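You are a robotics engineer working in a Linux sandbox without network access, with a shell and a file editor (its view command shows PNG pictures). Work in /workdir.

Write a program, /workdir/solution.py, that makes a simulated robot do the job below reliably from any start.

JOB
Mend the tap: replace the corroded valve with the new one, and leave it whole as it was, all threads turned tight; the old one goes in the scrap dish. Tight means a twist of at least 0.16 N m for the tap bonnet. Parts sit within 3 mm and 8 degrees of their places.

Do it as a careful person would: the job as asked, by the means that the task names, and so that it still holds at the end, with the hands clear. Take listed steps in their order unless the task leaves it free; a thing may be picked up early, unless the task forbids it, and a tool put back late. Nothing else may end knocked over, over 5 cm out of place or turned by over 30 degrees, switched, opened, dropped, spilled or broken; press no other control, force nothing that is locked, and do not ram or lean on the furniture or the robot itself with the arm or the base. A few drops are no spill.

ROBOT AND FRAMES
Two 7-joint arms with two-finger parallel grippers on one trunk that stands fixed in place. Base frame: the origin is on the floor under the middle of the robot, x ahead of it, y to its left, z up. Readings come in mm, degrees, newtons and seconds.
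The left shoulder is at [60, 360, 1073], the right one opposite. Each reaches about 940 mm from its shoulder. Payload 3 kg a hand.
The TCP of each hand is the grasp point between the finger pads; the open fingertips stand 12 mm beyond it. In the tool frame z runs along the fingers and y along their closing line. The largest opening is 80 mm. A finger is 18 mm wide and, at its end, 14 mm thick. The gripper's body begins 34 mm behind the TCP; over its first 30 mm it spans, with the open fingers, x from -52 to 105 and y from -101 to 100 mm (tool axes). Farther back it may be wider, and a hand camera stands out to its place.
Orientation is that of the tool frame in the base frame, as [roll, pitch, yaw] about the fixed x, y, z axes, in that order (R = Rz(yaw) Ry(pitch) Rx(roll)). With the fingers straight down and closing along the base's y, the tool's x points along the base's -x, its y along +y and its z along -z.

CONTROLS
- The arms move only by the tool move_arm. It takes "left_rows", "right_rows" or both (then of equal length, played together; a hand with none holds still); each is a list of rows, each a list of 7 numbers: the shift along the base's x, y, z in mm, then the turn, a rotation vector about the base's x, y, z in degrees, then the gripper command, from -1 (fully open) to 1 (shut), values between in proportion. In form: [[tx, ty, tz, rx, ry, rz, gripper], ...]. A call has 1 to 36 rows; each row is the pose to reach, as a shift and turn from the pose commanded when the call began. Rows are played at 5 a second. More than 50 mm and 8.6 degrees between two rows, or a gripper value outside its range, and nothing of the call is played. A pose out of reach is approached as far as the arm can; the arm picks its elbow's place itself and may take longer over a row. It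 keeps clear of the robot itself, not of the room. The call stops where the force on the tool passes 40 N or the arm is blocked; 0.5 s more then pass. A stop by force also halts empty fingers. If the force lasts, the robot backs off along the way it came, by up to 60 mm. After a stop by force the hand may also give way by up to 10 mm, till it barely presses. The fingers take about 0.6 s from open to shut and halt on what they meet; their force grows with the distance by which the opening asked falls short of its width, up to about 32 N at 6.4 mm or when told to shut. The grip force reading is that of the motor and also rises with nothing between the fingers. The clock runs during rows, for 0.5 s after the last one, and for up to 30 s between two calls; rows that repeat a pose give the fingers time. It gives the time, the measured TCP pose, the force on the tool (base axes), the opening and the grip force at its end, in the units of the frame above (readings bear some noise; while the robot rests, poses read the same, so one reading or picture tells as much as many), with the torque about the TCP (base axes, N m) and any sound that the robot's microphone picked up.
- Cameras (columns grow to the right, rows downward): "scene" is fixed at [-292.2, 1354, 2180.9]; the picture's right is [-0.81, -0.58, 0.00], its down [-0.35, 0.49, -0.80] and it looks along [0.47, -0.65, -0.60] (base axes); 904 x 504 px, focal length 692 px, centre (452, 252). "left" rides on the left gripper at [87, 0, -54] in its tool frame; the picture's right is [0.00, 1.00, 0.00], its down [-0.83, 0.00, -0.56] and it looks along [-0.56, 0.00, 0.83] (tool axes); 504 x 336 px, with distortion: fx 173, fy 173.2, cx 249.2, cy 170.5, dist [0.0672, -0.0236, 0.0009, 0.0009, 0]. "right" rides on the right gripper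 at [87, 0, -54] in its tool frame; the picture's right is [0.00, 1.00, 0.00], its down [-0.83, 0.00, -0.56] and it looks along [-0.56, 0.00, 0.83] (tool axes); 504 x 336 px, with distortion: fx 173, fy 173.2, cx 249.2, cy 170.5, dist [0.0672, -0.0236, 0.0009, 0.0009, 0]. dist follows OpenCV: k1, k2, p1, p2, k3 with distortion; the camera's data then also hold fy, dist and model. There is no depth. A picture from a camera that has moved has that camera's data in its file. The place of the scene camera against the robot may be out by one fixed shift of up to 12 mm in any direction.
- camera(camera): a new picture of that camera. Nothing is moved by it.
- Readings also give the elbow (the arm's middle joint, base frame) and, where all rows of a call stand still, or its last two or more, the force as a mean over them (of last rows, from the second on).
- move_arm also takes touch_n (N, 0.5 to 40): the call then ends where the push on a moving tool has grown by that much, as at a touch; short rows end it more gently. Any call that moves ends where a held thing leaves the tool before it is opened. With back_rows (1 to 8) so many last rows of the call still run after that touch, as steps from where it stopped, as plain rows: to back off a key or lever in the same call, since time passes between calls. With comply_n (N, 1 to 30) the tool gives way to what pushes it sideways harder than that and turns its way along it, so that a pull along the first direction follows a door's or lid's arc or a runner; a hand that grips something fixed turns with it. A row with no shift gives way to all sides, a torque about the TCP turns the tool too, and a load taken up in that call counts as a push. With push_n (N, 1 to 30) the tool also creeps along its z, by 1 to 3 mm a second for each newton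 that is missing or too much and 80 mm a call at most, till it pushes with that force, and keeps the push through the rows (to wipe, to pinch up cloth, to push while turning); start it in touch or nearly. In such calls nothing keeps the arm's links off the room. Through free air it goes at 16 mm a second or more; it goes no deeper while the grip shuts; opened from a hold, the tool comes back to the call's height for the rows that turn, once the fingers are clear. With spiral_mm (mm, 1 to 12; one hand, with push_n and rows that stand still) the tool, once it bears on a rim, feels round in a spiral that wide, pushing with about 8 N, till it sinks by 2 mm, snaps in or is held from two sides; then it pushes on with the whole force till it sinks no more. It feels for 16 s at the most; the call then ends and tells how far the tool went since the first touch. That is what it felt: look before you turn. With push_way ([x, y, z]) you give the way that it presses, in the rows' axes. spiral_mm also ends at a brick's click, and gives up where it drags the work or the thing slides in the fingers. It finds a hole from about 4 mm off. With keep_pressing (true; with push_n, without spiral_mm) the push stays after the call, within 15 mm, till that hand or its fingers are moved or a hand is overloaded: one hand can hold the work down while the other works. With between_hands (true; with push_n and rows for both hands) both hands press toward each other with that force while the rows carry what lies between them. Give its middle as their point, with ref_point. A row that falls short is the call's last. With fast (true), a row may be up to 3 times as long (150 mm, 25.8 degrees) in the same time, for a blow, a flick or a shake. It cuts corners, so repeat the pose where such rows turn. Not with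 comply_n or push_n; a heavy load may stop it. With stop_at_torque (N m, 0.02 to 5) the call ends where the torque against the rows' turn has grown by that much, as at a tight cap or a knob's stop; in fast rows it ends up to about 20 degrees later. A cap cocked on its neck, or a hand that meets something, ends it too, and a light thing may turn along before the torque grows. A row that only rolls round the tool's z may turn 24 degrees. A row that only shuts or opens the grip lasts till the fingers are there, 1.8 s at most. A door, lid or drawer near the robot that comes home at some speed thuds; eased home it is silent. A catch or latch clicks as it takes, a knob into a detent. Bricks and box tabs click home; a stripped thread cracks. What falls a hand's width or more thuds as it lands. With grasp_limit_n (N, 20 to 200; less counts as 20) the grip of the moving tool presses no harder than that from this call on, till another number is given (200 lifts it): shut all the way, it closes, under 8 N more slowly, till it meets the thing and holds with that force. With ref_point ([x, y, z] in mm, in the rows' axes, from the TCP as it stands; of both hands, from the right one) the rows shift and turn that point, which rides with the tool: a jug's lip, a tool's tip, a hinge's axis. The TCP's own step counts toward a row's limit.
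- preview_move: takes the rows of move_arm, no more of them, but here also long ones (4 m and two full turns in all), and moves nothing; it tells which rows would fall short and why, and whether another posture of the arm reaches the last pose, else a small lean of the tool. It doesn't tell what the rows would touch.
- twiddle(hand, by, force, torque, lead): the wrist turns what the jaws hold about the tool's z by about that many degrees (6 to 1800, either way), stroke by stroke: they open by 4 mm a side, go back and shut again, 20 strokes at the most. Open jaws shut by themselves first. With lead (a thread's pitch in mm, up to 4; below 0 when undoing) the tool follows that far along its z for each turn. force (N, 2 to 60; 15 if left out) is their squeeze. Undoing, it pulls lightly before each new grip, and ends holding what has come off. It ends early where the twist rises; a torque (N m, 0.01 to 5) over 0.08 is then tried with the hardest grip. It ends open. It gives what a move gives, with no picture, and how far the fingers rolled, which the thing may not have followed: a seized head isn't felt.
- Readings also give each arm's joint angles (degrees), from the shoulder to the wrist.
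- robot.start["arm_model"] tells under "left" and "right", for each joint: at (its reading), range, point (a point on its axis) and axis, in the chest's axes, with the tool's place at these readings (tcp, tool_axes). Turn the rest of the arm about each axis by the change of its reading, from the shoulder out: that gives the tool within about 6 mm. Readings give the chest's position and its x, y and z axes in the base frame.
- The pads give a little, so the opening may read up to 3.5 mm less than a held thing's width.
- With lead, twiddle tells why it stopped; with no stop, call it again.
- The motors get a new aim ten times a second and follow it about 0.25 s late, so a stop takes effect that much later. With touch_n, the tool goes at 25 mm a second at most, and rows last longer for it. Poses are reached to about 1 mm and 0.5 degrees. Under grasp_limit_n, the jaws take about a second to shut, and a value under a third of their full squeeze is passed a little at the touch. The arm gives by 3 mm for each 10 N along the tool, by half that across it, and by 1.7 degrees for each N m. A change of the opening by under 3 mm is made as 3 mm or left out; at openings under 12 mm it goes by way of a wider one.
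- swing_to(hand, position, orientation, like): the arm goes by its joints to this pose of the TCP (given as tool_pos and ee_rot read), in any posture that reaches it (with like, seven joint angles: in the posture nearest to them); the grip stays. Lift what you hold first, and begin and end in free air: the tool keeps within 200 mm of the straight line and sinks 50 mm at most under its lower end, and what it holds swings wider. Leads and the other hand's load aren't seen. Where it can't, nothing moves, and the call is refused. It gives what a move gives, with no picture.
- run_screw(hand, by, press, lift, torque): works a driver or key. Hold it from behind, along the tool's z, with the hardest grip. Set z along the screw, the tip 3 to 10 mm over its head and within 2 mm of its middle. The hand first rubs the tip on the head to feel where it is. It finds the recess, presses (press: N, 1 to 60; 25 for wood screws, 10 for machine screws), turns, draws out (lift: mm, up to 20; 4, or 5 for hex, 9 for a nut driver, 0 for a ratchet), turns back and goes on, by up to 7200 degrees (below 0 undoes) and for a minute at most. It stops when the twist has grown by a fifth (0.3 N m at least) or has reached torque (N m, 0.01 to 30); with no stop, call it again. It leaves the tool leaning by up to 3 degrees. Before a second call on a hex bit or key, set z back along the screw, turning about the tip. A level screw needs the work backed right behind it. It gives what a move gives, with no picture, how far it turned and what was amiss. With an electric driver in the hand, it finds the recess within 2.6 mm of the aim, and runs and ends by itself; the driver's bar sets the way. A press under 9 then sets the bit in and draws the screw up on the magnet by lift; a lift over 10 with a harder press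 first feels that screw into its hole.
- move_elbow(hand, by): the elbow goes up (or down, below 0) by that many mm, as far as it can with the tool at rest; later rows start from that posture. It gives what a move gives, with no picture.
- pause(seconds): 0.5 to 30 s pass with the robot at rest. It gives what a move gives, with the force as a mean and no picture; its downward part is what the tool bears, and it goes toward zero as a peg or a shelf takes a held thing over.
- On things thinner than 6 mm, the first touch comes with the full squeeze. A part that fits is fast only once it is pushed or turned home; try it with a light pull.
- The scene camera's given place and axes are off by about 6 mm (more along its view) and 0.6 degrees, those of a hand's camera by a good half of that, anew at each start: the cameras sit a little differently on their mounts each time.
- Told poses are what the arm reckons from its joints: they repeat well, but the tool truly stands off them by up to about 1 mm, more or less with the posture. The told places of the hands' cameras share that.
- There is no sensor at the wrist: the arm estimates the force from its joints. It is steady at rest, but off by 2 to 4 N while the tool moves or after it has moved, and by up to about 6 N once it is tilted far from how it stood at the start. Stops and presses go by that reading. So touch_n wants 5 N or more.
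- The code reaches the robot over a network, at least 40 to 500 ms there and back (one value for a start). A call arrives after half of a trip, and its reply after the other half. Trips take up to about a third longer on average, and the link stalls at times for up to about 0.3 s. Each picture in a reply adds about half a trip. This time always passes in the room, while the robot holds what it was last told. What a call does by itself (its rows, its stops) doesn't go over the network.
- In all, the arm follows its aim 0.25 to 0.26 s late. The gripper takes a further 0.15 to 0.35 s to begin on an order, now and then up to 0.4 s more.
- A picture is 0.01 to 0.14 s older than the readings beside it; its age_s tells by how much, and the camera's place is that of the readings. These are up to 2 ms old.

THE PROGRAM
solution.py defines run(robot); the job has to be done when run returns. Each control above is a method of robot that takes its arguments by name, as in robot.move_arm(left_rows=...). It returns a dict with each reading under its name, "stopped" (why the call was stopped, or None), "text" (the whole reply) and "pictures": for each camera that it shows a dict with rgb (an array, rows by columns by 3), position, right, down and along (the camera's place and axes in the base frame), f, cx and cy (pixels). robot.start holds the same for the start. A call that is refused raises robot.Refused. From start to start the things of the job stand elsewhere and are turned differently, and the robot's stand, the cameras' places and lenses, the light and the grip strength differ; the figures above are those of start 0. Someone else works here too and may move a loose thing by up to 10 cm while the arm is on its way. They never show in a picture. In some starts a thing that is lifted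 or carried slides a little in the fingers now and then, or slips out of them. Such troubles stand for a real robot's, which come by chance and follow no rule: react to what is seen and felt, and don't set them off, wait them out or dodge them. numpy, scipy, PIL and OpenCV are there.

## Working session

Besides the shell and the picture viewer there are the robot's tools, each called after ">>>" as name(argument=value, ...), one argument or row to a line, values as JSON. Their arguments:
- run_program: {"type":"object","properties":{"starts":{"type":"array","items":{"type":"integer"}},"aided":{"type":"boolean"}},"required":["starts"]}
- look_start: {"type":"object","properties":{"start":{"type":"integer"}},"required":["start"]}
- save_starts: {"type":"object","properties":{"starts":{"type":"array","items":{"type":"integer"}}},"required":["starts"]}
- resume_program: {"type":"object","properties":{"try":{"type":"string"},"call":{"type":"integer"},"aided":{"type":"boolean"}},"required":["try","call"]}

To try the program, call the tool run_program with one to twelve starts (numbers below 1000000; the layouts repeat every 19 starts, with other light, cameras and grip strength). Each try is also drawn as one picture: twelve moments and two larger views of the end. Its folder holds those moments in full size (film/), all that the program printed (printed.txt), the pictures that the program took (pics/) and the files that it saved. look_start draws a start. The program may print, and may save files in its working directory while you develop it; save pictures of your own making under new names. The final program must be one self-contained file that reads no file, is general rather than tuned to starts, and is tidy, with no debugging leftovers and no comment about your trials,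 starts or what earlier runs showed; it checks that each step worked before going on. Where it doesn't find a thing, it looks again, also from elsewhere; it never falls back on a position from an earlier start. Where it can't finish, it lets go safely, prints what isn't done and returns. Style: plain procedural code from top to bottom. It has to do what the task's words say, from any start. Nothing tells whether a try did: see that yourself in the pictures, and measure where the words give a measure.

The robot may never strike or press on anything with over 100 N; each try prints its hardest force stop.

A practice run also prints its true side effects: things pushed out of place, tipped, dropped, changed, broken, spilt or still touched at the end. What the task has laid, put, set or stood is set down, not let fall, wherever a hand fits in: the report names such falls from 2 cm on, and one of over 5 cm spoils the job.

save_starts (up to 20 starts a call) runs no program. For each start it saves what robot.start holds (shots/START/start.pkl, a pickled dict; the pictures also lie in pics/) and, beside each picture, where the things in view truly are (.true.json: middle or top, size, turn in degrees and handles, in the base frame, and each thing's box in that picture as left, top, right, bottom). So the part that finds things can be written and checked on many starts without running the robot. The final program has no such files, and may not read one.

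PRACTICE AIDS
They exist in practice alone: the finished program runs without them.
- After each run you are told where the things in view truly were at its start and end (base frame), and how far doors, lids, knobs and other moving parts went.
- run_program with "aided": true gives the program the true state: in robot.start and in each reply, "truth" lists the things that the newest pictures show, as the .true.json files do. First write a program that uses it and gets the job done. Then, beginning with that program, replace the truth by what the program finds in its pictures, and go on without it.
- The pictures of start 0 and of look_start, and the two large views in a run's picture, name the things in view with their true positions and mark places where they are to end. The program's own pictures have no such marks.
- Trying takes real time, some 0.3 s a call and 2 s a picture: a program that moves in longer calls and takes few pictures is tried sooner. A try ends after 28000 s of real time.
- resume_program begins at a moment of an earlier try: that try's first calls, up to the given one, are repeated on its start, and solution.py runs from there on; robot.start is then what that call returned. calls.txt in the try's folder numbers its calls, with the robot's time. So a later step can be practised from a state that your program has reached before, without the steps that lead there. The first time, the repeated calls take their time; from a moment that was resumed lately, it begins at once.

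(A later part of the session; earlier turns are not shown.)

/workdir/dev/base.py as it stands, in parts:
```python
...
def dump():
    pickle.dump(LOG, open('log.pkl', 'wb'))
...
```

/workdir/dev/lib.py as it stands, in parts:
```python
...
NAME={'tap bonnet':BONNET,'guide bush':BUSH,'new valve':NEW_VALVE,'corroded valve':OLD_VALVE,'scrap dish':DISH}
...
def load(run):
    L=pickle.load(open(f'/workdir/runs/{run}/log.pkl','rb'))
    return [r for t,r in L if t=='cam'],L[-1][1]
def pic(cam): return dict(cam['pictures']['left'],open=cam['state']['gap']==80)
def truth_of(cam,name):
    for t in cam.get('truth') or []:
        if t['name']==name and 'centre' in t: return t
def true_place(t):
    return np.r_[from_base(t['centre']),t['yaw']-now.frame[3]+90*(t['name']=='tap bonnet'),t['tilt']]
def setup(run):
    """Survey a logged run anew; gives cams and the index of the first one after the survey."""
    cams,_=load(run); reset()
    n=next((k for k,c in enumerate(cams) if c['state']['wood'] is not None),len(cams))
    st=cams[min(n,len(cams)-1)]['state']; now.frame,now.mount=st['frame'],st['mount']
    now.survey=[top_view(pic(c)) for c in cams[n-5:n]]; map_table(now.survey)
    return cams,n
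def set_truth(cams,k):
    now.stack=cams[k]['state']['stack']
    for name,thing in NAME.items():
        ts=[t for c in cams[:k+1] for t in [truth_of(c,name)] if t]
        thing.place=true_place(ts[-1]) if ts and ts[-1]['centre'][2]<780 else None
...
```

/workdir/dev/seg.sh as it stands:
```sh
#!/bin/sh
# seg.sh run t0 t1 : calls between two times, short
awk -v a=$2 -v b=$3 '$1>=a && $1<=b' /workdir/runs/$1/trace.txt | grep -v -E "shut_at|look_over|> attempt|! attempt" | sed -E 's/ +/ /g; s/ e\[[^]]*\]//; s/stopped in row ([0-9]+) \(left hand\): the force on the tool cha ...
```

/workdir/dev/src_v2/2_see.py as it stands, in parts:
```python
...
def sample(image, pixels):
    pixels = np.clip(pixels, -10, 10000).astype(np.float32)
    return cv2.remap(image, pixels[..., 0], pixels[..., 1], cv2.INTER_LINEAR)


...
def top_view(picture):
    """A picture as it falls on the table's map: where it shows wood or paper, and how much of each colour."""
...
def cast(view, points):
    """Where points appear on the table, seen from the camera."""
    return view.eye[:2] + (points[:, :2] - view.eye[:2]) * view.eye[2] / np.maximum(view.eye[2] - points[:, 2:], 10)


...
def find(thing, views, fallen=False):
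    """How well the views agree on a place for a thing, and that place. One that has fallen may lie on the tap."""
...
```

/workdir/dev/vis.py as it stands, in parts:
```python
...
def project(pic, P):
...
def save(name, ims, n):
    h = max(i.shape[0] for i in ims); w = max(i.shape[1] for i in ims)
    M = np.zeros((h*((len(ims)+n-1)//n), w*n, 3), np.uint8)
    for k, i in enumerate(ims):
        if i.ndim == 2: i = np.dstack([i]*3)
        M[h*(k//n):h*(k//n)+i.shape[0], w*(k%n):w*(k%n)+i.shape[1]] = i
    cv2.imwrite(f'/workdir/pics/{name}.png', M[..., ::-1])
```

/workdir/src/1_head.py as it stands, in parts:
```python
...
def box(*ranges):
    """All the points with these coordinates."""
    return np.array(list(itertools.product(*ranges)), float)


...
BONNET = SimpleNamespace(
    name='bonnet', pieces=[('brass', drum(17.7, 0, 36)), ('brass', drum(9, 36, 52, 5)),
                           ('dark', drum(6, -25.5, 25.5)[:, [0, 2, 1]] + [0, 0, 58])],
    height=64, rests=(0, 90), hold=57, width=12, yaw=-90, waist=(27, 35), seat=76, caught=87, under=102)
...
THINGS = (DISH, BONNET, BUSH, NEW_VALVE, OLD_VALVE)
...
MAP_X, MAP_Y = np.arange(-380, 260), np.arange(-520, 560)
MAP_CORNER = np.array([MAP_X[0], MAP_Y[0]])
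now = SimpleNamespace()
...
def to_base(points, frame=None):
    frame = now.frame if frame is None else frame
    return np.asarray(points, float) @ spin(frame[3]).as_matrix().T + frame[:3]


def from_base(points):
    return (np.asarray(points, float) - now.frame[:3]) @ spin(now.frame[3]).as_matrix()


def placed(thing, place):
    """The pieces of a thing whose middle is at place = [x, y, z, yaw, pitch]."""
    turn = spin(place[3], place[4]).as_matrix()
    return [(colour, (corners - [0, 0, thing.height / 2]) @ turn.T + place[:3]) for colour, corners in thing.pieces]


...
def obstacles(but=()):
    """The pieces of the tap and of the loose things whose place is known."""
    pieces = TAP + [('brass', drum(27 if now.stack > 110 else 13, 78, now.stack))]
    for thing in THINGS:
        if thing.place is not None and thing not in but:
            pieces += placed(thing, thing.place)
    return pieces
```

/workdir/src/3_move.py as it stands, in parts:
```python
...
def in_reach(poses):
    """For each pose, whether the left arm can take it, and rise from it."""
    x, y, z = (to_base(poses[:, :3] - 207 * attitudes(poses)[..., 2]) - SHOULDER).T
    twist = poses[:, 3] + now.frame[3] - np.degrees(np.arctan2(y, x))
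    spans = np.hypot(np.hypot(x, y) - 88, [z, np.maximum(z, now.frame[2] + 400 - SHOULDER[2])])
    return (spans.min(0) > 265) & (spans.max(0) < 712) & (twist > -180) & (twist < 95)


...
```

```bash
cd /workdir && cat > dev/ev.py <<'E'
# events after a time: truth of one thing when it changes, and the main decisions
import sys,re
run,name,t0=sys.argv[1],sys.argv[2],sys.argv[3]
t1=float(sys.argv[4]) if len(sys.argv)>4 else 1e9
L=open(f'/workdir/runs/{run}/trace.txt').read().split('\n')
if not t0[0].isdigit(): t0=next(float(l.split()[0]) for l in L if re.search(t0,l))
t0=float(t0); last=None; prev=''
for l in L:
    if not l.strip(): continue
    t=float(l.split()[0])
    if t<t0 or t>t1: continue
    r=re.sub(r' +',' ',l[7:]).strip(); r=re.sub(r' \([\d.]+s\)','',r)
    if 'CAM' in r:
        m=re.search(name+r' (\[[^;]*)',r)
        if m and m[1]!=last: print('%.0f %s TRUE %s'%(t,r.split()[1],m[1])); last=m[1]
    elif re.match(r'(DROP|< locate|> grip|> set_down|< shut_at|< over_seat|> put_in|< free_spot|> pick_up)',r): print('%.0f %s'%(t,re.sub(r'(\.\d)\d',r'\1',r.replace(name,''))))
    elif r.startswith('!') and not prev.startswith('!'): print('%.0f %s'%(t,r))
    elif r.startswith('< choose') and 'list160' not in r: print('%.0f ch %s'%(t,r.split('=')[-1]))
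    elif 'left the tool' in r or ('force on the tool changed' in r): print('%.0f %s %s'%(t,'SLIP' if 'left the' in r else 'touch',r.split(']')[0].split('[')[1]))
    elif 'preview' in r and 'preview' not in prev: print('%.0f %s'%(t,r[:130]))
    prev=r
E
python dev/ev.py 024_start0 "guide bush" "DROP guide" | head -50
```

```text
441 DROP  tilt [-100.3 140.9 135.5 0.0 25.0]
460 CAM27 TRUE [-31.2 156.9 8.0] y60 t180
468 < locate = [-32.7 157.8 9.5 0.0 0.0]
468 ch  (22 4.65)
468 > pick_up 
468 ch  (176 14.95)
468 > grip  (-32.6 157.8 21.5 -30 0) 24
478 < shut_at = 23.1
478 ch  (94 16.00)
478 < free_spot  = [-100.0 140.0]
478 ch  (7 26.89)
478 > set_down (-100.0 140.0 21.5 -75 0.0)
485 touch -99.3 140.0 21.3 -74.8 0.0
496 < locate = [-101.2 139.3 9.5 0.0 0.0]
496 ch  (24 15.33)
505 < shut_at = 15.7
505 > pick_up 
505 ch  (179 31.44)
505 > grip  (-101.2 139.3 19.0 -30 20) 24
515 < shut_at = 23.4
515 ch  (94 16.00)
515 < free_spot  = [-100.0 140.0]
515 ch  (17 6.62)
515 > set_down (-97.8 147.8 18.4 75 -46.6)
525 touch -97.7 147.7 19.3 75.0 -46.5
533 CAM32 TRUE [-93.2 149.8 10.0] y178 t66
538 < locate = [-93.7 147.6 12.0 59.4 90.0]
538 ch  (24 23.60)
538 > pick_up 
538 ch  (67 15.89)
538 > grip  (-89.8 154.0 15.3 -105.6 20) 24
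548 < shut_at = 22.0
548 ch  (94 16.00)
548 < free_spot  = [-100.0 140.0]
548 ch  (2 8.55)
548 > set_down (-98.9 138.1 20.3 -150 -46.6)
557 touch -99.0 137.4 19.7 -150.0 -46.7
568 CAM34 TRUE [-99.2 137.8 8.0] y95 t180
572 < locate = [-100.9 138.6 9.5 0.0 0.0]
572 ch  (26 18.58)
581 < shut_at = 16.0
581 > pick_up 
581 ch  (179 31.44)
581 > grip  (-100.8 138.6 19.0 -30 20) 24
591 < shut_at = 23.1
591 ch  (94 16.00)
591 < free_spot  = [-100.0 140.0]
591 ch  (17 6.62)
591 > set_down (-97.8 147.8 18.4 75 -46.6)
600 touch -97.8 147.4 19.1 74.9 -46.7
```

```bash
cd /workdir && python dev/ev.py 024_start0 "new valve" "DROP new" | head -64
```

```text
299 DROP  tilt [-139.6 -58.7 126.0 0.0 25.0]
318 CAM17 TRUE [-123.1 -58.2 21.0] y108 t0
330 < locate = [-123.1 -58.1 22.0 0.0 0.0]
330 ch  (30 17.45)
330 > grip  (-123.1 -58.1 36 -45.0 0) 8
339 < shut_at = 8.6
339 > grip  (-123.1 -58.1 36 45.0 0) 8
344 < shut_at = 8.6
345 DROP  tilt [-123.1 -58.1 126.0 0.0 25.0]
365 CAM21 TRUE [-107.1 -57.2 21.0] y63 t0
378 < locate = [-107.3 -57.4 22.0 0.0 0.0]
378 ch  (32 6.37)
378 > grip  (-107.3 -57.4 36 -30.0 0) 8
388 < shut_at = 8.6
388 > grip  (-107.3 -57.4 36 60.0 0) 8
392 < shut_at = 8.6
396 > put_in 
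402 touch 0.3 -0.3 94.2 -0.1 0.2
410 touch 0.5 0.1 114.1 -0.1 0.2
411 < over_seat = 0.1
416 CAM25 TRUE [-0.1 0.9 79.0] y3 t0
420 < locate = [-100.3 140.9 9.5 0.0 0.0]
420 ch  (24 16.92)
430 < shut_at = 23.4
430 > grip guide bush (-100.2 140.9 21.5 -90.0 0) 24
434 < shut_at = 23.4
434 > grip guide bush (-100.2 140.9 21.5 0.0 0) 24
439 < shut_at = 23.4
441 DROP guide bush tilt [-100.3 140.9 135.5 0.0 25.0]
468 < locate = [-32.7 157.8 9.5 0.0 0.0]
468 ch  (22 4.65)
468 > pick_up guide bush
468 ch  (176 14.95)
468 > grip guide bush (-32.6 157.8 21.5 -30 0) 24
478 < shut_at = 23.1
478 ch  (94 16.00)
478 < free_spot guide bush = [-100.0 140.0]
478 ch  (7 26.89)
478 > set_down (-100.0 140.0 21.5 -75 0.0)
485 touch -99.3 140.0 21.3 -74.8 0.0
496 < locate = [-101.2 139.3 9.5 0.0 0.0]
496 ch  (24 15.33)
505 < shut_at = 15.7
505 > pick_up guide bush
505 ch  (179 31.44)
505 > grip guide bush (-101.2 139.3 19.0 -30 20) 24
515 < shut_at = 23.4
515 ch  (94 16.00)
515 < free_spot guide bush = [-100.0 140.0]
515 ch  (17 6.62)
515 > set_down (-97.8 147.8 18.4 75 -46.6)
525 touch -97.7 147.7 19.3 75.0 -46.5
538 < locate = [-93.7 147.6 12.0 59.4 90.0]
538 ch  (24 23.60)
538 > pick_up guide bush
538 ch  (67 15.89)
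538 > grip guide bush (-89.8 154.0 15.3 -105.6 20) 24
548 < shut_at = 22.0
548 ch  (94 16.00)
548 < free_spot guide bush = [-100.0 140.0]
548 ch  (2 8.55)
548 > set_down (-98.9 138.1 20.3 -150 -46.6)
557 touch -99.0 137.4 19.7 -150.0 -46.7
572 < locate = [-100.9 138.6 9.5 0.0 0.0]
```

```bash
cd /workdir && python - <<'E'
import pickle
L=pickle.load(open('runs/024_start0/log.pkl','rb'))
c=[r for t,r in L if t=='cam']
print([t for t in c[32]['truth'] if t['name']=='guide bush'])
E
python dev/ev.py 024_start1 "bonnet" "DROP bonnet" | head -40; echo; python dev/ev.py 024_start3 "guide bush" "DROP guide" | tail -22
```

```text
[{'name': 'guide bush', 'centre': [637.0, 289.0, 751.0], 'size': [24.0, 24.0, 19.0], 'yaw': 178.0, 'tilt': 66, 'foot_top_z': [733.0, 769.0]}]
776 DROP  near [-0.0 15.5 171.0 -90.0 0.0]
800 CAM41 TRUE [-93.7 216.1 31.7] y-25 t0
810 < locate = [-93.0 216.5 32.0 64.9 0.0]
810 ch  (4 51.28)
810 > grip  (-92.9 216.4 57 -115.0 0) 52
821 < shut_at = 52.2
821 > grip  (-92.9 216.4 57 -25.0 0) 12
826 < shut_at = 12.7
828 SLIP -93.7 217.4 171.2 -25.3 0.1
847 CAM44 TRUE [4.3 248.2 17.7] y-44 t113
879 < locate = [-12.4 231.8 17.7 223.6 90.0]
879 ch  (3 25.47)
879 > pick_up 
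879 ch  (3 22.14)
879 > grip  (-8.7 235.2 17.7 43.6 20) 35
891 < shut_at = 36.4
891 ch  (300 16.75)
891 < free_spot  = [0.0 300.0]
891 ch  (5 15.77)
891 > set_down (-1.1 295.7 31.4 -105 -50.0)
902 touch -1.5 296.6 49.2 -104.7 -49.9
902 ! set_down Mishap('the bonnet did not come to rest where it should')
903 ch  (300 16.75)
903 < free_spot  = [0.0 300.0]
903 ch  (5 15.77)
903 > set_down (-1.1 295.7 31.4 -105 -50.0)
907 touch -1.8 297.2 49.4 -104.7 -49.9
907 ! set_down Mishap('the bonnet did not come to rest where it should')
908 ch  (300 16.75)
908 < free_spot  = [0.0 300.0]
908 ch  (5 15.77)
908 > set_down (-1.1 295.7 31.4 -105 -50.0)
913 touch -2.0 297.0 49.1 -104.7 -49.9
913 ! set_down Mishap('the bonnet did not come to rest where it should')
914 ch  (300 16.75)
914 < free_spot  = [0.0 300.0]
914 ch  (5 15.77)
914 > set_down (-1.1 295.7 31.4 -105 -50.0)
918 touch -1.4 297.0 49.3 -104.8 -50.0
918 ! set_down Mishap('the bonnet did not come to rest where it should')

514 DROP  tilt [-139.6 -59.5 135.5 0.0 25.0]
534 CAM31 TRUE [-52.0 -73.4 10.8] y-88 t90
542 < locate = [-2.1 -256.2 16.0 2.9 90.0]
542 ch  (24 -74.50)
542 > pick_up 
542 ch  (17 -89.19)
542 ! pick_up Stuck('the hand cannot get at the guide bush')
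```

```bash
cd /workdir && python dev/ev.py 024_start5 "new valve" "DROP new" | tail -32; echo; python dev/ev.py 024_start6 "corroded valve" "> scrap_old" | head -32
```

```text
354 DROP  near [-12.3 -14.3 126.0 0.0 0.0]
372 CAM21 TRUE [-48.2 -144.5 6.5] y-121 t97
382 < locate = [-48.0 -143.7 7.0 145.2 97.0]
382 ch  (14 16.00)
382 > pick_up 
382 ch  (86 12.00)
382 > grip  (-58.5 -136.3 15.9 -199.8 -33) 8
394 < shut_at = 7.8
394 #274 preview left hand would fall short: row 9 (row 9: joint 5, 6 at its end (1 is at the shoulder); short by 1.0 mm and 56.0 degr
394 ch  (None -inf)
394 ! free_spot Stuck('there is no free spot for the new valve')
394 #294 preview left hand would fall short: row 9 (row 9: joint 5, 6 at its end (1 is at the shoulder); short by 1.0 mm and 56.0 degr
394 ch  (None -inf)
394 ! free_spot Stuck('there is no free spot for the new valve')
402 touch -59.5 -136.6 16.4 -199.8 -32.9

199 CAM5 TRUE [0.0 0.5 79.7] y-90 t0
204 < locate = [-46.1 -259.8 11.0 117.3 0.0]
213 touch 0.7 -1.0 114.1 -0.1 -0.2
214 < over_seat = 0.1
214 > grip  (0 0 95.1 0 0) 8
221 < shut_at = 8.9
221 ch  (20 61.64)
221 > set_down (-46.1 -259.7 41.0 -15.0 0.0)
224 SLIP -15.9 -91.0 135.0 -5.1 -0.0
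224 ! set_down Mishap('the corroded valve slipped out of the fingers')
231 CAM7 TRUE [-16.2 -90.5 13.7] y-177 t101
236 < locate = [-46.4 -259.9 11.0 116.8 0.0]
281 < locate = [-13.5 -94.8 7.0 282.5 97.0]
281 > pick_up 
281 ch  (50 -19.98)
281 > grip  (-10.7 -107.4 14.3 -92.4 -10) 8
292 touch -11.1 -108.2 19.7 -92.2 -10.0
292 ! shut_at Mishap('the fingers met something on their way down')
306 < locate = [-46.2 -259.8 11.0 117.4 0.0]
332 < locate = [-13.1 -95.7 7.0 281.4 97.0]
332 > pick_up 
332 ch  (50 -20.31)
332 > grip  (-10.5 -108.3 14.3 -93.6 -10) 8
343 touch -10.4 -109.1 19.3 -93.3 -10.0
343 ! shut_at Mishap('the fingers met something on their way down')
357 < locate = [-46.2 -259.6 11.0 117.2 0.0]
368 < locate = [-13.3 -95.9 7.0 283.6 97.0]
368 > pick_up 
368 ch  (118 -20.90)
368 > grip  (-10.2 -108.4 15.9 -106.4 -33) 8
378 touch -10.0 -109.2 21.8 -106.3 -33.0
378 ! shut_at Mishap('the fingers met something on their way down')
```

```bash
cd /workdir && cat dev/lib.py dev/u6.py; dev/seg.sh 024_start3 514 545 200 | grep -E "CAM|find" | sed -E 's/CAM([0-9]+) .*(guide bush [^;]*);.*/CAM\1 \2/'; grep -c preview runs/02[1-4]*/trace.txt | grep -v ":0"
```

```text
import sys,glob,json,pickle,time
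from vis import save, logpics, start
exec(''.join(open(f).read() for f in sorted(glob.glob('/workdir/src/[0-9]_*.py'))))
NAME={'tap bonnet':BONNET,'guide bush':BUSH,'new valve':NEW_VALVE,'corroded valve':OLD_VALVE,'scrap dish':DISH}
def reset():
    now.frame=np.array([0,0,740,0.]); now.mount=np.zeros(6); now.wood=None; now.neutral=None; now.floor=np.zeros((len(MAP_X),len(MAP_Y)),bool); now.stack=134; now.held=None
    for t in THINGS: t.place=None
def load(run):
    L=pickle.load(open(f'/workdir/runs/{run}/log.pkl','rb'))
    return [r for t,r in L if t=='cam'],L[-1][1]
def pic(cam): return dict(cam['pictures']['left'],open=cam['state']['gap']==80)
def truth_of(cam,name):
    for t in cam.get('truth') or []:
        if t['name']==name and 'centre' in t: return t
def true_place(t):
    return np.r_[from_base(t['centre']),t['yaw']-now.frame[3]+90*(t['name']=='tap bonnet'),t['tilt']]
def setup(run):
    """Survey a logged run anew; gives cams and the index of the first one after the survey."""
    cams,_=load(run); reset()
    n=next((k for k,c in enumerate(cams) if c['state']['wood'] is not None),len(cams))
    st=cams[min(n,len(cams)-1)]['state']; now.frame,now.mount=st['frame'],st['mount']
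    now.survey=[top_view(pic(c)) for c in cams[n-5:n]]; map_table(now.survey)
    return cams,n
def set_truth(cams,k):
    now.stack=cams[k]['state']['stack']
    for name,thing in NAME.items():
        ts=[t for c in cams[:k+1] for t in [truth_of(c,name)] if t]
        thing.place=true_place(ts[-1]) if ts and ts[-1]['centre'][2]<780 else None
def colours(v): return (np.clip(np.dstack([v.brass+v.white,v.green+v.white,v.grey])+v.wood[...,None]*.2,0,1)*255*v.seen[...,None]).astype(np.uint8)
from lib import *
ims=[]
for a in sys.argv[1:]:
    run,k,name=a.split(':'); k=int(k); thing=[t for n,t in NAME.items() if name in n][0]
    cams,n=setup(run); set_truth(cams,k); p=pic(cams[k]); v=top_view(p); q,pl=find(thing,[v],thing is not DISH)
    col=(colours(v)*(in_sight(v,thing)*.55+.45)[...,None]).astype(np.uint8); im=p['rgb'].copy()
    for _,c in placed(thing,pl):
        cv2.polylines(im,[cv2.convexHull(project(p,to_base(c)).astype(np.int32))],True,(0,255,0),1)
        cv2.polylines(col,[cv2.convexHull((cast(v,c)-MAP_CORNER)[:,::-1].astype(np.int32))],True,(255,255,0),1)
    i,j=np.clip((cast(v,pl[None,:3])[0]-MAP_CORNER).astype(int),100,[540,980])
    u=np.clip(project(p,to_base(pl[:3])).astype(int),100,[404,236])
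    ims.append([cv2.resize(im[u[1]-100:u[1]+100,u[0]-100:u[0]+100],None,fx=1.2,fy=1.2),cv2.resize(col[i-100:i+100,j-100:j+100][::-1,::-1],None,fx=1.2,fy=1.2)]); print(a,round(q,2),np.round(pl),None if thing.place is None else np.round(thing.place))
save('a',[i[0] for i in ims]+[i[1] for i in ims],len(ims))
 534.1 #404 CAM31 guide bush [-52.0 -73.4 10.8] y-88 t90
 534.1 < find guide bush (view) True = (0.70 [-51.4 -73.3 12.0 2.2 90.0])
 537.5 #408 CAM32 guide bush [-52.0 -73.4 10.8] y-88 t90
 537.5 < find guide bush (view) True = (0.61 [1.9 -271.0 16.0 256.7 90.0])
 542.4 #413 CAM33 guide bush [-52.0 -73.4 10.8] y-88 t90
 542.4 < find guide bush (view) True = (0.62 [5.8 -289.4 16.0 171.7 90.0])
 542.4 < find guide bush (view view) True = (0.57 [-2.1 -256.2 16.0 2.9 90.0])
runs/024_start3/trace.txt:8
runs/024_start5/trace.txt:42
runs/024_start6/trace.txt:3
runs/024_start7/trace.txt:50
```

```bash
cd /workdir && cat dev/vis.py; cat > dev/crop.py <<'E'
# crop.py run:cam:name ... : crops round the true place
from lib import *
ims=[]
for a in sys.argv[1:]:
    run,ks,name=a.split(':'); cams,_=load(run); name=[n for n in NAME if name in n][0]
    for k in map(int,ks.split(',')):
        c=cams[k]; now.frame,now.mount=c['state']['frame'],c['state']['mount']; p=pic(c)
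        t=[t for cc in cams[:k+1] for t in [truth_of(cc,name)] if t][-1]
        u=project(p,np.array(t['centre'])).astype(int); R=70
        im=cv2.copyMakeBorder(p['rgb'],R,R,R,R,cv2.BORDER_CONSTANT); u=np.clip(u,0,[503,335])
        im=cv2.resize(im[u[1]:u[1]+2*R,u[0]:u[0]+2*R],None,fx=2,fy=2,interpolation=cv2.INTER_CUBIC)
        cv2.putText(im,'%s:%d t%d'%(run[-6:],k,t['tilt']),(2,12),0,.45,(255,255,0)); ims.append(im)
save('a',ims,4)
E
cd dev && python crop.py 024_start3:31,32,33:bush 024_start0:27,32,33:bush 024_start1:44,46,47:bonnet 024_start6:10,11,12:corroded
```

```text
import numpy as np, cv2, pickle, glob, json
from scipy.spatial.transform import Rotation as Rot
def axes(pic): return np.array([pic['right'], pic['down'], pic['along']], float)
def project(pic, P):
    q = (np.asarray(P, float) - pic['position']) @ axes(pic).T
    z = np.maximum(q[..., 2], 1e-3)
    x, y = q[..., 0] / z, q[..., 1] / z
    if 'dist' in pic:
        k1, k2, p1, p2, k3 = pic['dist']
        r2 = x*x + y*y
        rr = np.minimum(r2, 3.2)
        k = 1 + rr*(k1 + rr*(k2 + rr*k3))
        x, y = x*k + 2*p1*x*y + p2*(r2 + 2*x*x), y*k + p1*(r2 + 2*y*y) + 2*p2*x*y
    return np.stack([pic['f']*x + pic['cx'], pic.get('fy', pic['f'])*y + pic['cy']], -1)
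def ortho(pic, c, half, res, z):
    xs = np.arange(-half, half, res)
    X, Y = np.meshgrid(c[0] - xs, c[1] - xs, indexing='ij')
    uv = project(pic, np.stack([X, Y, np.full_like(X, z)], -1)).astype(np.float32)
    return cv2.remap(pic['rgb'], uv[..., 0], uv[..., 1], cv2.INTER_LINEAR)
def logpics(run, cam='left'):
    L = pickle.load(open(f'/workdir/runs/{run}/log.pkl', 'rb'))
    out = []
    for tag, r in L:
        if cam in (r.get('pictures') or {}):
            p = dict(r['pictures'][cam]); p['pose'] = r.get('pose', r); p['truth'] = r.get('truth'); p['tag'] = tag
            out.append(p)
    return out
def start(s): return pickle.load(open(f'/workdir/shots/{s}/start.pkl', 'rb'))
def save(name, ims, n):
    h = max(i.shape[0] for i in ims); w = max(i.shape[1] for i in ims)
    M = np.zeros((h*((len(ims)+n-1)//n), w*n, 3), np.uint8)
    for k, i in enumerate(ims):
        if i.ndim == 2: i = np.dstack([i]*3)
        M[h*(k//n):h*(k//n)+i.shape[0], w*(k%n):w*(k%n)+i.shape[1]] = i
    cv2.imwrite(f'/workdir/pics/{name}.png', M[..., ::-1])
```

View /workdir/pics/a.png

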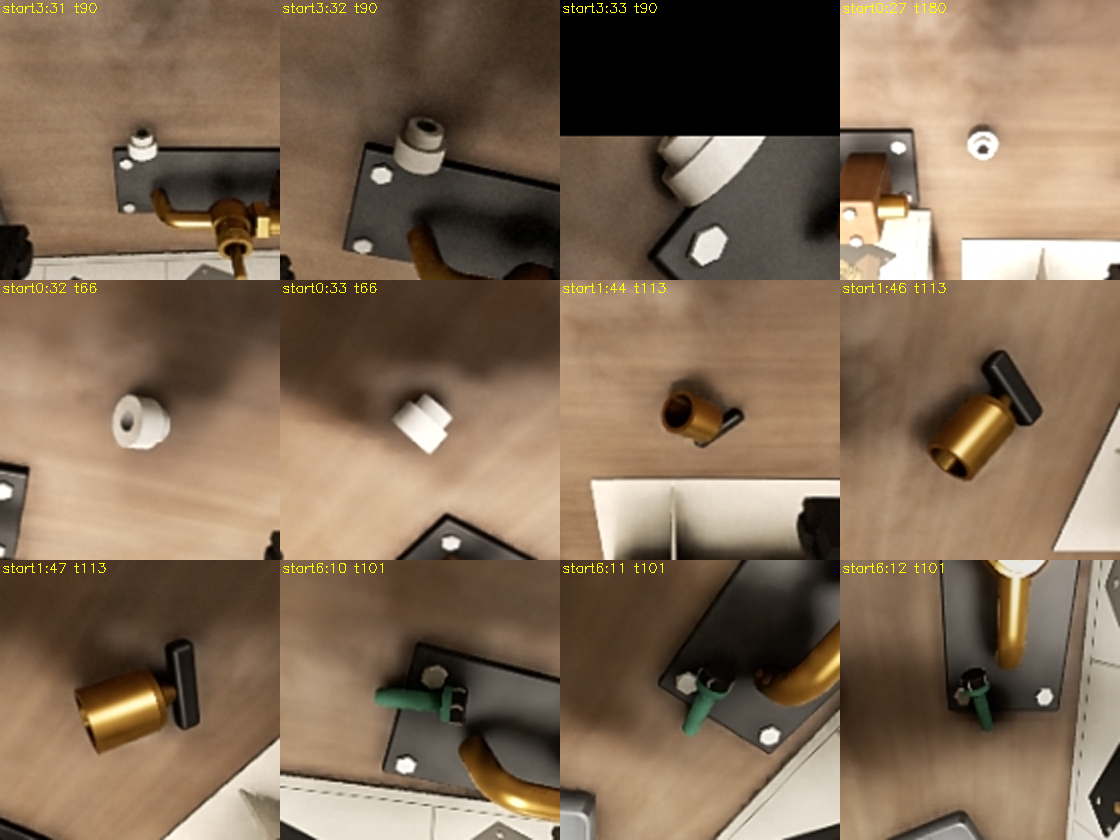

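```bash
cd /workdir/dev && cat > poses.py <<'E'
from lib import *
import collections
for d in sorted(glob.glob('/workdir/runs/%s_*'%sys.argv[1])):
    run=d.split('/')[-1]; cams,_=load(run); seen=collections.OrderedDict()
    for k,c in enumerate(cams):
        if c['state']['wood'] is None: continue
        now.frame=c['state']['frame']
        for n in list(NAME)[:4]:
            t=truth_of(c,n)
            if t and t['tilt']>8: seen.setdefault((n[:6],*np.round(from_base(t['centre'])/2).astype(int)*2,t['tilt']),[]).append(k)
    print(run[9:],'; '.join('%s(%d,%d,%d)t%d:%d-%d'%(*k,v[0],v[-1]) for k,v in seen.items()))
E
python poses.py 024; python u6.py 024_start3:31:bush 024_start3:32:bush 024_start0:33:bush 024_start1:46:bonnet
```

```text
0 guide (-32,156,8)t180:27-29; guide (-94,150,10)t66:32-33; guide (-100,138,8)t180:34-35; guide (-104,144,10)t90:36-37; guide (-100,140,10)t90:38-39; guide (-98,140,10)t90:40-41; guide (-104,140,10)t90:42-43
1 corrod(-2,-2,86)t11:7-8; new va(-146,-96,6)t97:19-21; new va(-150,-92,6)t97:22-24; tap bo(4,248,18)t113:44-50
2 guide (-82,30,8)t180:25-27; guide (-98,136,8)t180:28-29; guide (-98,152,10)t66:30-31; guide (-100,128,8)t180:32-33; guide (-102,144,10)t90:34-35; guide (-100,140,10)t90:36-37; guide (-100,142,10)t90:38-41
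3 corrod(26,-238,10)t97:9-33; new va(-76,-2,6)t97:17-19; new va(-118,-136,6)t97:20-21; new va(-180,-136,6)t97:24-26; guide (-52,-74,10)t90:31-33
4 guide (-76,-22,8)t180:10-12; guide (-138,-60,8)t180:13-35; new va(-112,116,6)t97:26-28; new va(-140,94,6)t97:29-31; guide (-142,-70,10)t66:36-37; guide (-146,-56,10)t90:38-40
5 new va(-48,-144,6)t97:21-23
6 corrod(-16,-90,14)t101:7-40
7 new va(-148,-46,8)t97:13-15; new va(-72,-38,8)t97:18-20; new va(-134,-64,8)t97:21-22; guide (-132,100,12)t90:31-33; guide (-96,140,12)t90:34-50; guide (-98,140,12)t90:36-66; guide (-98,142,12)t90:45-46; guide (-100,136,12)t90:47-48; guide (-100,130,12)t90:51-52; guide (-100,132,12)t90:53-54; guide (-100,138,12)t90:55-64; guide (-102,140,12)t90:59-60; guide (-94,146,12)t90:61-62
024_start3:31:bush 0.7 [-51. -73.  12.   2.  90.] [-52. -73.  11. -89.  90.]
024_start3:32:bush 0.61 [   2. -271.   16.  257.   90.] [-52. -73.  11. -89.  90.]
024_start0:33:bush 0.78 [-95. 150.  12.   8.  90.] [-93. 150.  10. 178.  66.]
024_start1:46:bonnet 0.79 [  4. 247.  18.  54.  90.] [  4. 248.  18.  45. 113.]
```

View /workdir/pics/a.png

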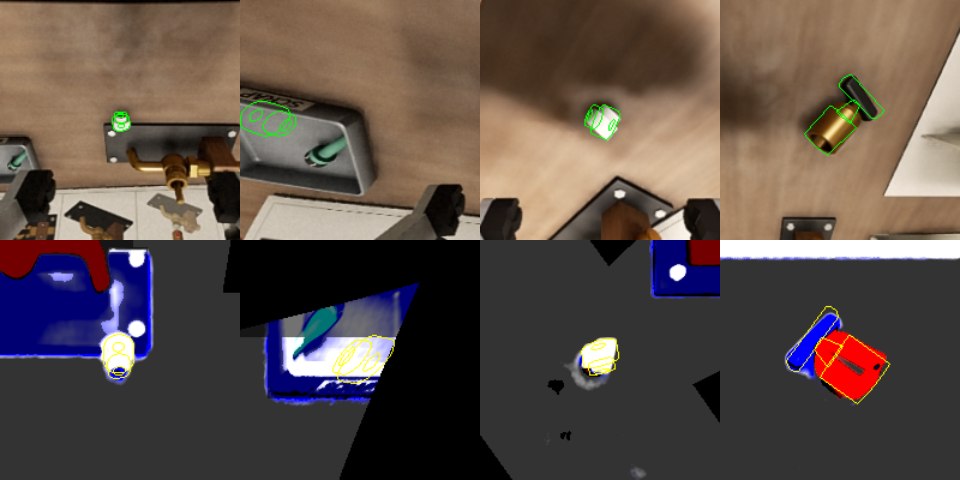

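```bash
cd /workdir && python dev/ev.py 024_start0 "guide bush" 600 700 | grep -v -E " ch |free_spot|pick_up" | head -24; echo; python dev/ev.py 024_start7 "guide bush" "DROP guide bush near" | grep -v -E " ch |free_spot|pick_up" | head -36; cd dev; python crop.py 024_start0:36,37,38,39:bush 024_start7:34,35,36,37,45,46,47,48:bush
```

```text
600 touch -97.8 147.4 19.1 74.9 -46.7
609 CAM36 TRUE [-103.2 144.8 10.0] y169 t90
614 < locate = [-103.6 145.2 12.0 260.5 90.0]
614 > grip  (-103.6 145.2 13.0 -9.5 0) 19
623 < shut_at = 19.4
623 > set_down (-100.6 139.8 13.0 -75 0.0)
631 touch -100.6 139.6 12.9 -75.0 -0.0
639 CAM38 TRUE [-100.2 139.8 10.0] y103 t90
644 < locate = [-102.6 140.0 12.0 11.2 90.0]
644 > grip  (-95.2 141.4 13.0 11.1 0) 24
654 < shut_at = 22.0
654 > set_down (-91.8 140.0 13.0 0 0.0)
660 touch -91.8 139.9 12.1 -0.1 -0.1
667 CAM40 TRUE [-98.2 140.8 10.0] y91 t90
672 < locate = [-100.0 141.6 12.0 5.6 90.0]
672 > grip  (-92.5 142.3 13.0 5.6 0) 24
683 < shut_at = 22.0
683 > set_down (-107.8 137.9 13.0 -165 0.0)
694 touch -108.0 137.5 12.4 -164.8 -0.0

559 DROP  near [-22.3 31.8 135.5 0.0 0.0]
577 CAM31 TRUE [-132.2 100.2 11.1] y95 t90
587 < locate = [-133.6 100.7 12.0 7.3 90.0]
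587 > grip  (-126.1 101.6 13.0 7.3 0) 24
598 < shut_at = 21.9
598 > set_down (-97.9 132.1 13.0 -75 0.0)
606 touch -97.7 132.4 13.0 -74.9 -0.0
615 CAM34 TRUE [-95.1 139.1 11.1] y14 t90
620 < locate = [-96.8 142.1 12.0 304.8 90.0]
620 > grip  (-92.5 135.9 13.0 -55.2 0) 24
630 < shut_at = 22.5
630 > set_down (-91.8 140.0 13.0 0 0.0)
637 touch -92.1 140.1 12.6 0.1 0.0
644 CAM36 TRUE [-98.1 140.1 11.1] y80 t90
686 < locate = [-99.6 143.0 12.0 270.5 90.0]
686 > grip  (-99.5 135.5 14.3 -89.5 10) 24
696 < shut_at = 19.3
696 ! grip Mishap('the jaws did not close on the guide bush')
705 CAM45 TRUE [-97.1 141.1 11.1] y93 t90
710 < locate = [-99.4 142.3 12.0 5.1 90.0]
710 > grip  (-91.9 142.9 13.0 5.1 0) 24
720 < shut_at = 21.9
720 > set_down (-97.9 132.1 13.0 -75 0.0)
728 touch -97.7 132.1 12.4 -75.2 0.0
738 CAM47 TRUE [-99.1 136.1 11.1] y13 t90
743 < locate = [-101.0 139.3 12.0 307.1 90.0]
743 > grip  (-96.5 133.3 13.0 -52.9 0) 24
752 < shut_at = 24.6
752 > set_down (-91.8 140.0 13.0 0 0.0)
760 touch -92.2 140.2 12.6 -0.2 0.1
767 CAM49 TRUE [-96.1 139.1 11.1] y66 t90
772 < locate = [-98.5 139.9 12.0 332.3 90.0]
772 > grip  (-91.8 136.4 13.0 -27.6 0) 24
782 < shut_at = 22.1
782 > set_down (-107.8 137.9 13.0 -165 0.0)
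792 touch -107.6 137.1 12.7 -165.0 -0.2
```

View /workdir/pics/a.png

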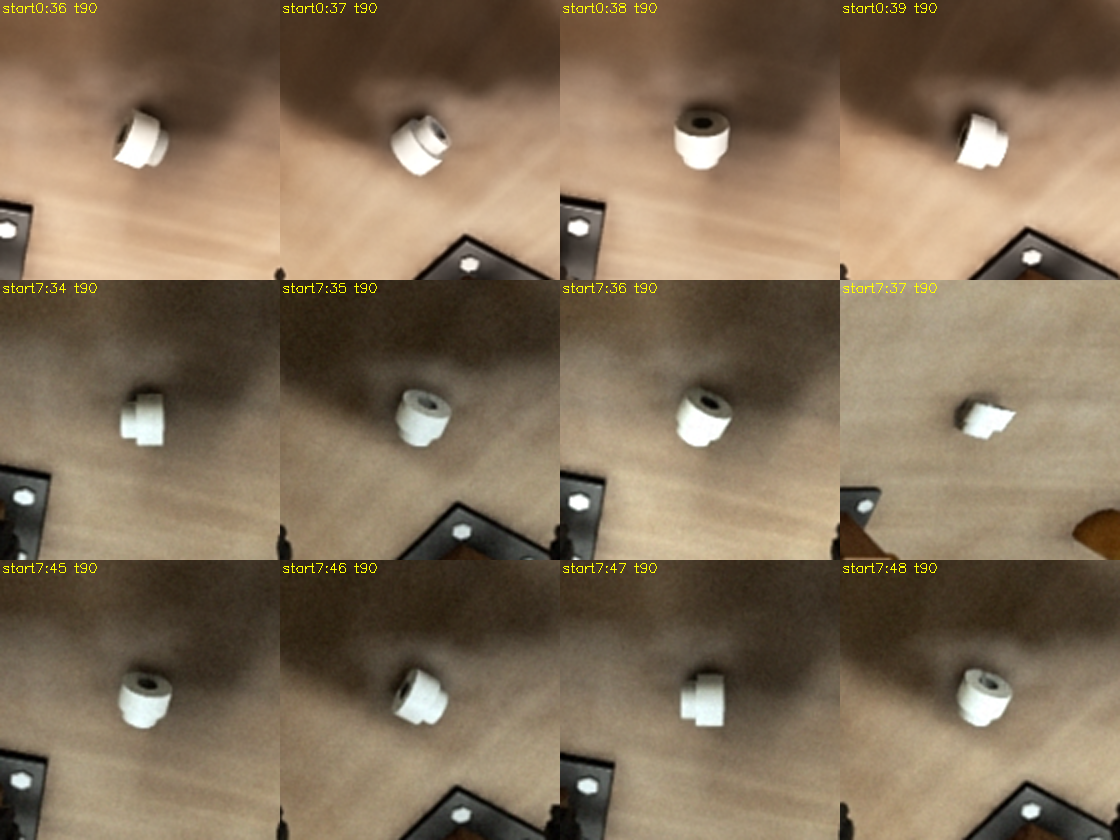

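```bash
cd /workdir/dev && sed -i 's/R=70/R=int(__import__("os").environ.get("R",70))/; s/fx=2,fy=2/fx=140\/R,fy=140\/R/' crop.py && R=40 python crop.py 024_start1:20,21,23,24:new 024_start3:18,19:new 024_start3:9,10:corroded 024_start6:14,15:corroded 024_start1:49,50:bonnet
```

```text
(no output)
```

View /workdir/pics/a.png

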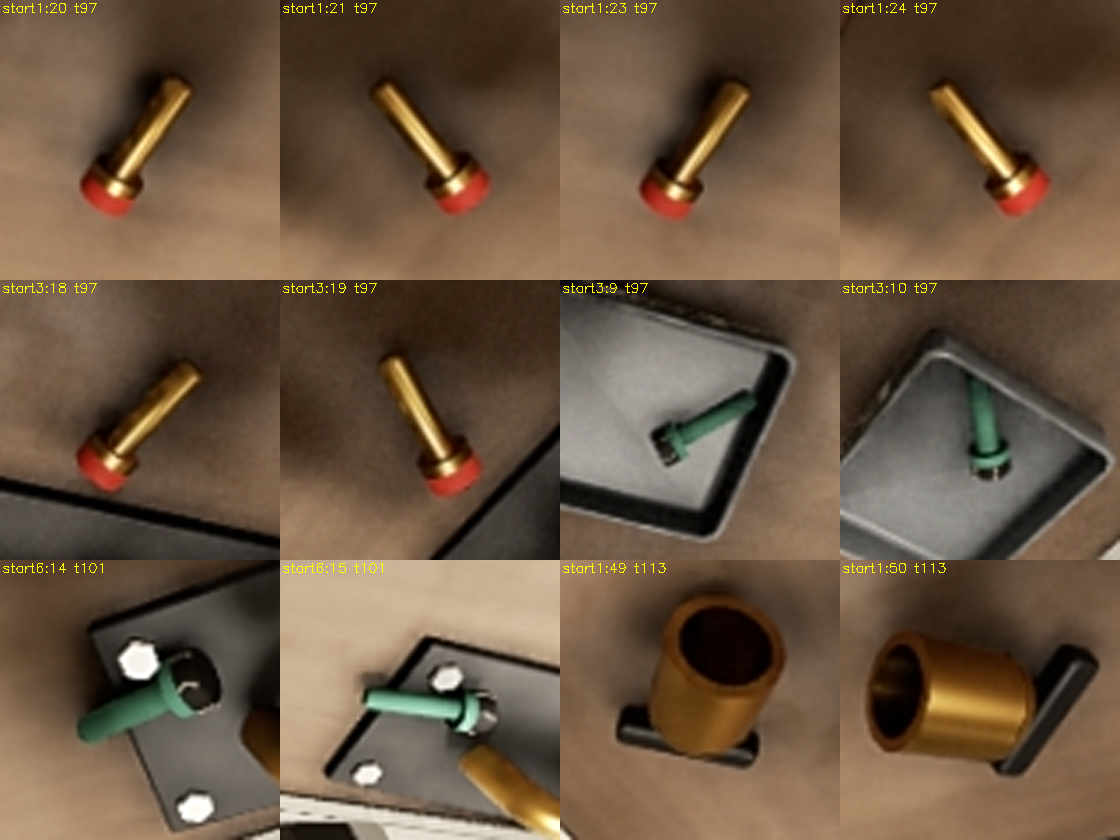

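```bash
cd /workdir/dev && cat > maps.py <<'E'
from lib import *
ims=[]
for run in sys.argv[1:]:
    cams,m=load(run); im=np.dstack([m['table']*120,m['table']*90,m['floor']*90]).astype(np.uint8)
    c=[c for c in cams if c['state']['wood'] is not None][0]; now.frame=c['state']['frame']; now.stack=102
    for t in THINGS: t.place=c['state']['places'][t.name]
    g=box(MAP_X[::10],MAP_Y[::10]); ok=np.all([in_reach(np.c_[g,np.full(len(g),20),np.full(len(g),y),np.zeros(len(g))]) for y in(-90,0)],0)
    for x,y in (g[ok]-MAP_CORNER).astype(int): im[x:x+3,y:y+3]=(0,255,0)
    for _,cs in obstacles(): cv2.fillConvexPoly(im,cv2.convexHull((cs[:,:2]-MAP_CORNER)[:,::-1].astype(np.int32)),(255,255,255))
    ims.append(cv2.resize(im[::-1,::-1],None,fx=.4,fy=.4,interpolation=cv2.INTER_AREA))
save('a',ims,2)
E
python maps.py 024_start0 024_start3 024_start4 024_start5 024_start2 022_start113
```

```text
(no output)
```

View /workdir/pics/a.png

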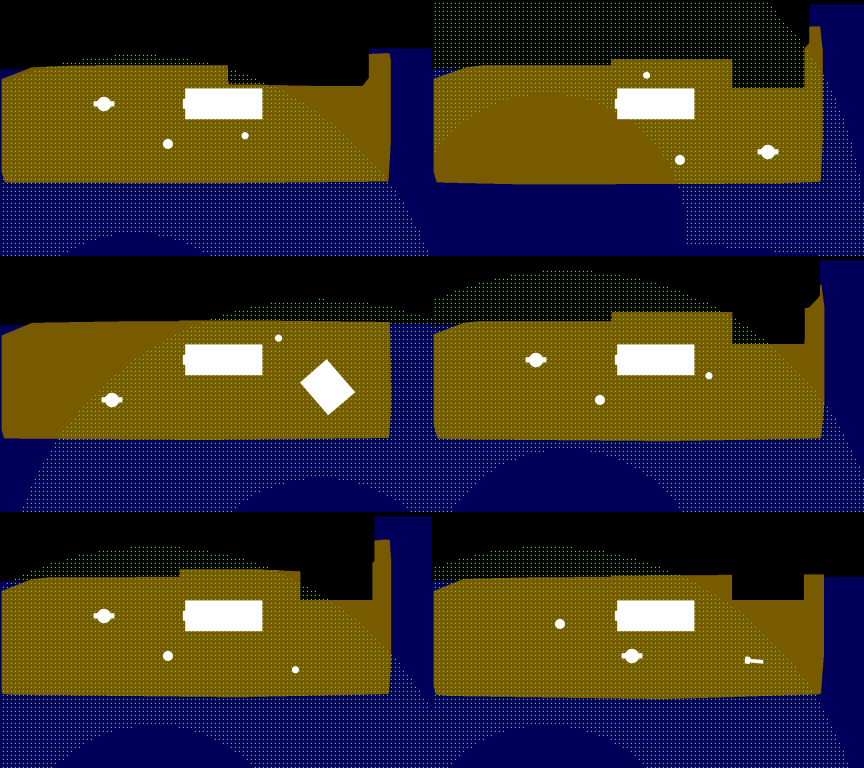

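```bash
cd /workdir/dev && cat > mkset.py <<'E'
# pairs of close views of fallen or moved things -> set.pkl
from lib import *
out=[]
for d in sorted(sum([glob.glob('/workdir/runs/%s*'%a) for a in sys.argv[1:]],[])):
    run=d.split('/')[-1]; cams,_=load(run); used=set()
    for k in range(1,len(cams)):
        if cams[k-1]['state']['wood'] is None: continue
        now.frame=cams[k]['state']['frame']
        for n in list(NAME)[:4]:
            a,b=truth_of(cams[k-1],n),truth_of(cams[k],n)
            if not(a and b) or a['centre']!=b['centre'] or cams[k]['state']['places'][NAME[n].name] is not None: continue
            P=[from_base(c['pose']['left_tool_pos']) for c in cams[k-1:k+1]]; c=from_base(a['centre'])
            if max(np.linalg.norm(p[:2]-c[:2]) for p in P)>45 or max(p[2]-c[2] for p in P)>150: continue
            key=(n,tuple(a['centre']))
            if key in used or (a['tilt']<8 and abs(c[0])+abs(c[1])<5): continue
            used.add(key); out.append((run,k,n,a['tilt']))
pickle.dump(out,open('set.pkl','wb'))
import collections; print(collections.Counter((n,t) for _,_,n,t in out))
E
python mkset.py 024
cat > t2.py <<'E'
# two-view fits on the set; argument: part of a name, 'all' to list all, 'up' to take standing ones as well
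from lib import *
from multiprocessing import Pool
S=[s for s in pickle.load(open('set.pkl','rb')) if sys.argv[1] in s[2] and (s[3]>8 or 'up' in sys.argv)]
def work(run):
    cams,n=setup(run); out=[]
    for r,k,name,_ in S:
        if r!=run: continue
        thing=NAME[name]; set_truth(cams,k); t=true_place(truth_of(cams[k],name)); thing.place=None
        t[3]+=90*(thing is not BONNET)
        ps=[pic(cams[k]),pic(cams[k-1])]; vs=[top_view(p) for p in ps]; t0=time.time()
        q,pl=find(thing,vs,True); dt=time.time()-t0
        if pl is None: out.append((r,k,name,t,0,None,dt,None)); continue
        ims=[]
        for p in ps:
            R=45; u=np.clip(project(p,to_base(t[:3])).astype(int),R,[504-R,336-R]); z=140/2/R*1.3
            im=cv2.resize(p['rgb'][u[1]-R:u[1]+R,u[0]-R:u[0]+R],None,fx=z,fy=z,interpolation=cv2.INTER_CUBIC)
            for _,c in placed(thing,pl): cv2.polylines(im,[cv2.convexHull(((project(p,to_base(c))-u+R+.5)*z).astype(np.int32))],True,(0,255,0),1)
            cv2.putText(im,'%s:%d'%(r[1:3]+r[8:],k),(2,12),0,.4,(255,255,0)); ims.append(im)
        out.append((r,k,name,t,q,pl,dt,ims))
    return out
R=sum(Pool(2).map(work,sorted({s[0] for s in S})),[]); ims=[]; E=[]
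for r,k,name,t,q,pl,dt,im in R:
    if pl is None: print(r,k,name,'none'); continue
    e=np.linalg.norm(pl[:3]-t[:3]); h=abs((pl[3]-t[3]+90)%180-90)*(25<t[4]<155); dp=abs(pl[4]-t[4]); E.append((q,e,h,dp,dt))
    bad=e>4 or h>20 or dp>15 or q<.55
    if bad or 'all' in sys.argv: print(r[1:3],r[9:],k,name[:6],'q%.2f e%.1f h%.0f'%(q,e,h),'pitch',round(pl[4]),'true',t[[0,1,2,4]].round().astype(int)); ims+=im
E=np.array(E); print(len(E),'q min/med',E[:,0].min().round(2),np.median(E[:,0]).round(2),'mean e,h,dp,t',E[:,1:].mean(0).round(2))
if ims: save('a',ims[:36],6)
E
python t2.py ''
```

```text
Counter({('new valve', 0): 24, ('guide bush', 90): 20, ('guide bush', 0): 11, ('new valve', 97): 11, ('guide bush', 180): 7, ('corroded valve', 0): 3, ('guide bush', 66): 3, ('tap bonnet', 0): 2, ('tap bonnet', 113): 1, ('corroded valve', 101): 1})
24 0 29 guide  q0.66 e2.3 h0 pitch 0 true [-31 157   8 180]
24 0 33 guide  q0.70 e3.0 h29 pitch 90 true [-93 150  10  66]
24 0 35 guide  q0.71 e2.4 h0 pitch 0 true [-99 138   8 180]
24 1 50 tap bo q0.60 e23.4 h1 pitch 90 true [  4 248  18 113]
24 2 27 guide  q0.68 e2.2 h0 pitch 0 true [-81  30   8 180]
24 2 29 guide  q0.71 e2.4 h0 pitch 0 true [-99 136   8 180]
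24 2 31 guide  q0.67 e2.9 h26 pitch 90 true [-98 151  10  66]
24 2 33 guide  q0.72 e2.7 h0 pitch 0 true [-100  127    8  180]
24 4 12 guide  q0.69 e2.2 h0 pitch 0 true [-77 -22   8 180]
24 4 35 guide  q0.67 e2.0 h0 pitch 0 true [-138  -60    8  180]
24 4 37 guide  q0.66 e3.7 h79 pitch 90 true [-143  -70   10   66]
24 6 11 corrod q0.59 e9.2 h11 pitch 97 true [-16 -90  14 101]
24 7 20 new va q0.86 e1.5 h44 pitch 97 true [-72 -39   7  97]
24 7 22 new va q0.82 e1.7 h38 pitch 97 true [-133  -64    7   97]
24 7 39 guide  q0.50 e2.2 h78 pitch 90 true [-98 140  11  90]
24 7 48 guide  q0.63 e3.8 h23 pitch 90 true [-99 136  11  90]
24 7 52 guide  q0.69 e2.8 h77 pitch 90 true [-100  130   11   90]
24 7 60 guide  q0.57 e3.6 h78 pitch 90 true [-101  140   11   90]
43 q min/med 0.5 0.71 mean e,h,dp,t [ 2.76 14.96 31.6   0.33]
```

```bash
cd /workdir/dev && cat > cm.py <<'E'
from lib import *
rows=[]
for a in sys.argv[1:]:
    run,k,name=a.split(':'); k=int(k); name=[n for n in NAME if name in n][0]
    cams,n=setup(run); set_truth(cams,k); p=pic(cams[k]); v=top_view(p); t=true_place(truth_of(cams[k],name))
    i,j=(cast(v,t[None,:3])[0]-MAP_CORNER).astype(int); w=np.s_[i-35:i+35,j-35:j+35]
    x,y,z=np.broadcast_arrays(MAP_X[:,None],MAP_Y,0); rgb=sample(p['rgb'],project(p,to_base(np.stack([x,y,z],-1))))
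    rows.append([cv2.resize(m,None,fx=2,fy=2) for m in [rgb[w]]+[(np.clip(getattr(v,c)[w],0,1)*255).astype(np.uint8) for c in ('white','grey','black')+(('edge',) if hasattr(v,'edge') else ())]])
save('a',[r[k] for k in range(len(rows[0])) for r in rows],len(rows))
E
python cm.py 024_start0:32:bush 024_start0:38:bush 024_start4:36:bush 024_start7:38:bush 024_start7:39:bush 024_start7:52:bush 024_start3:32:bush 024_start2:31:bush
```

```text
(no output)
```

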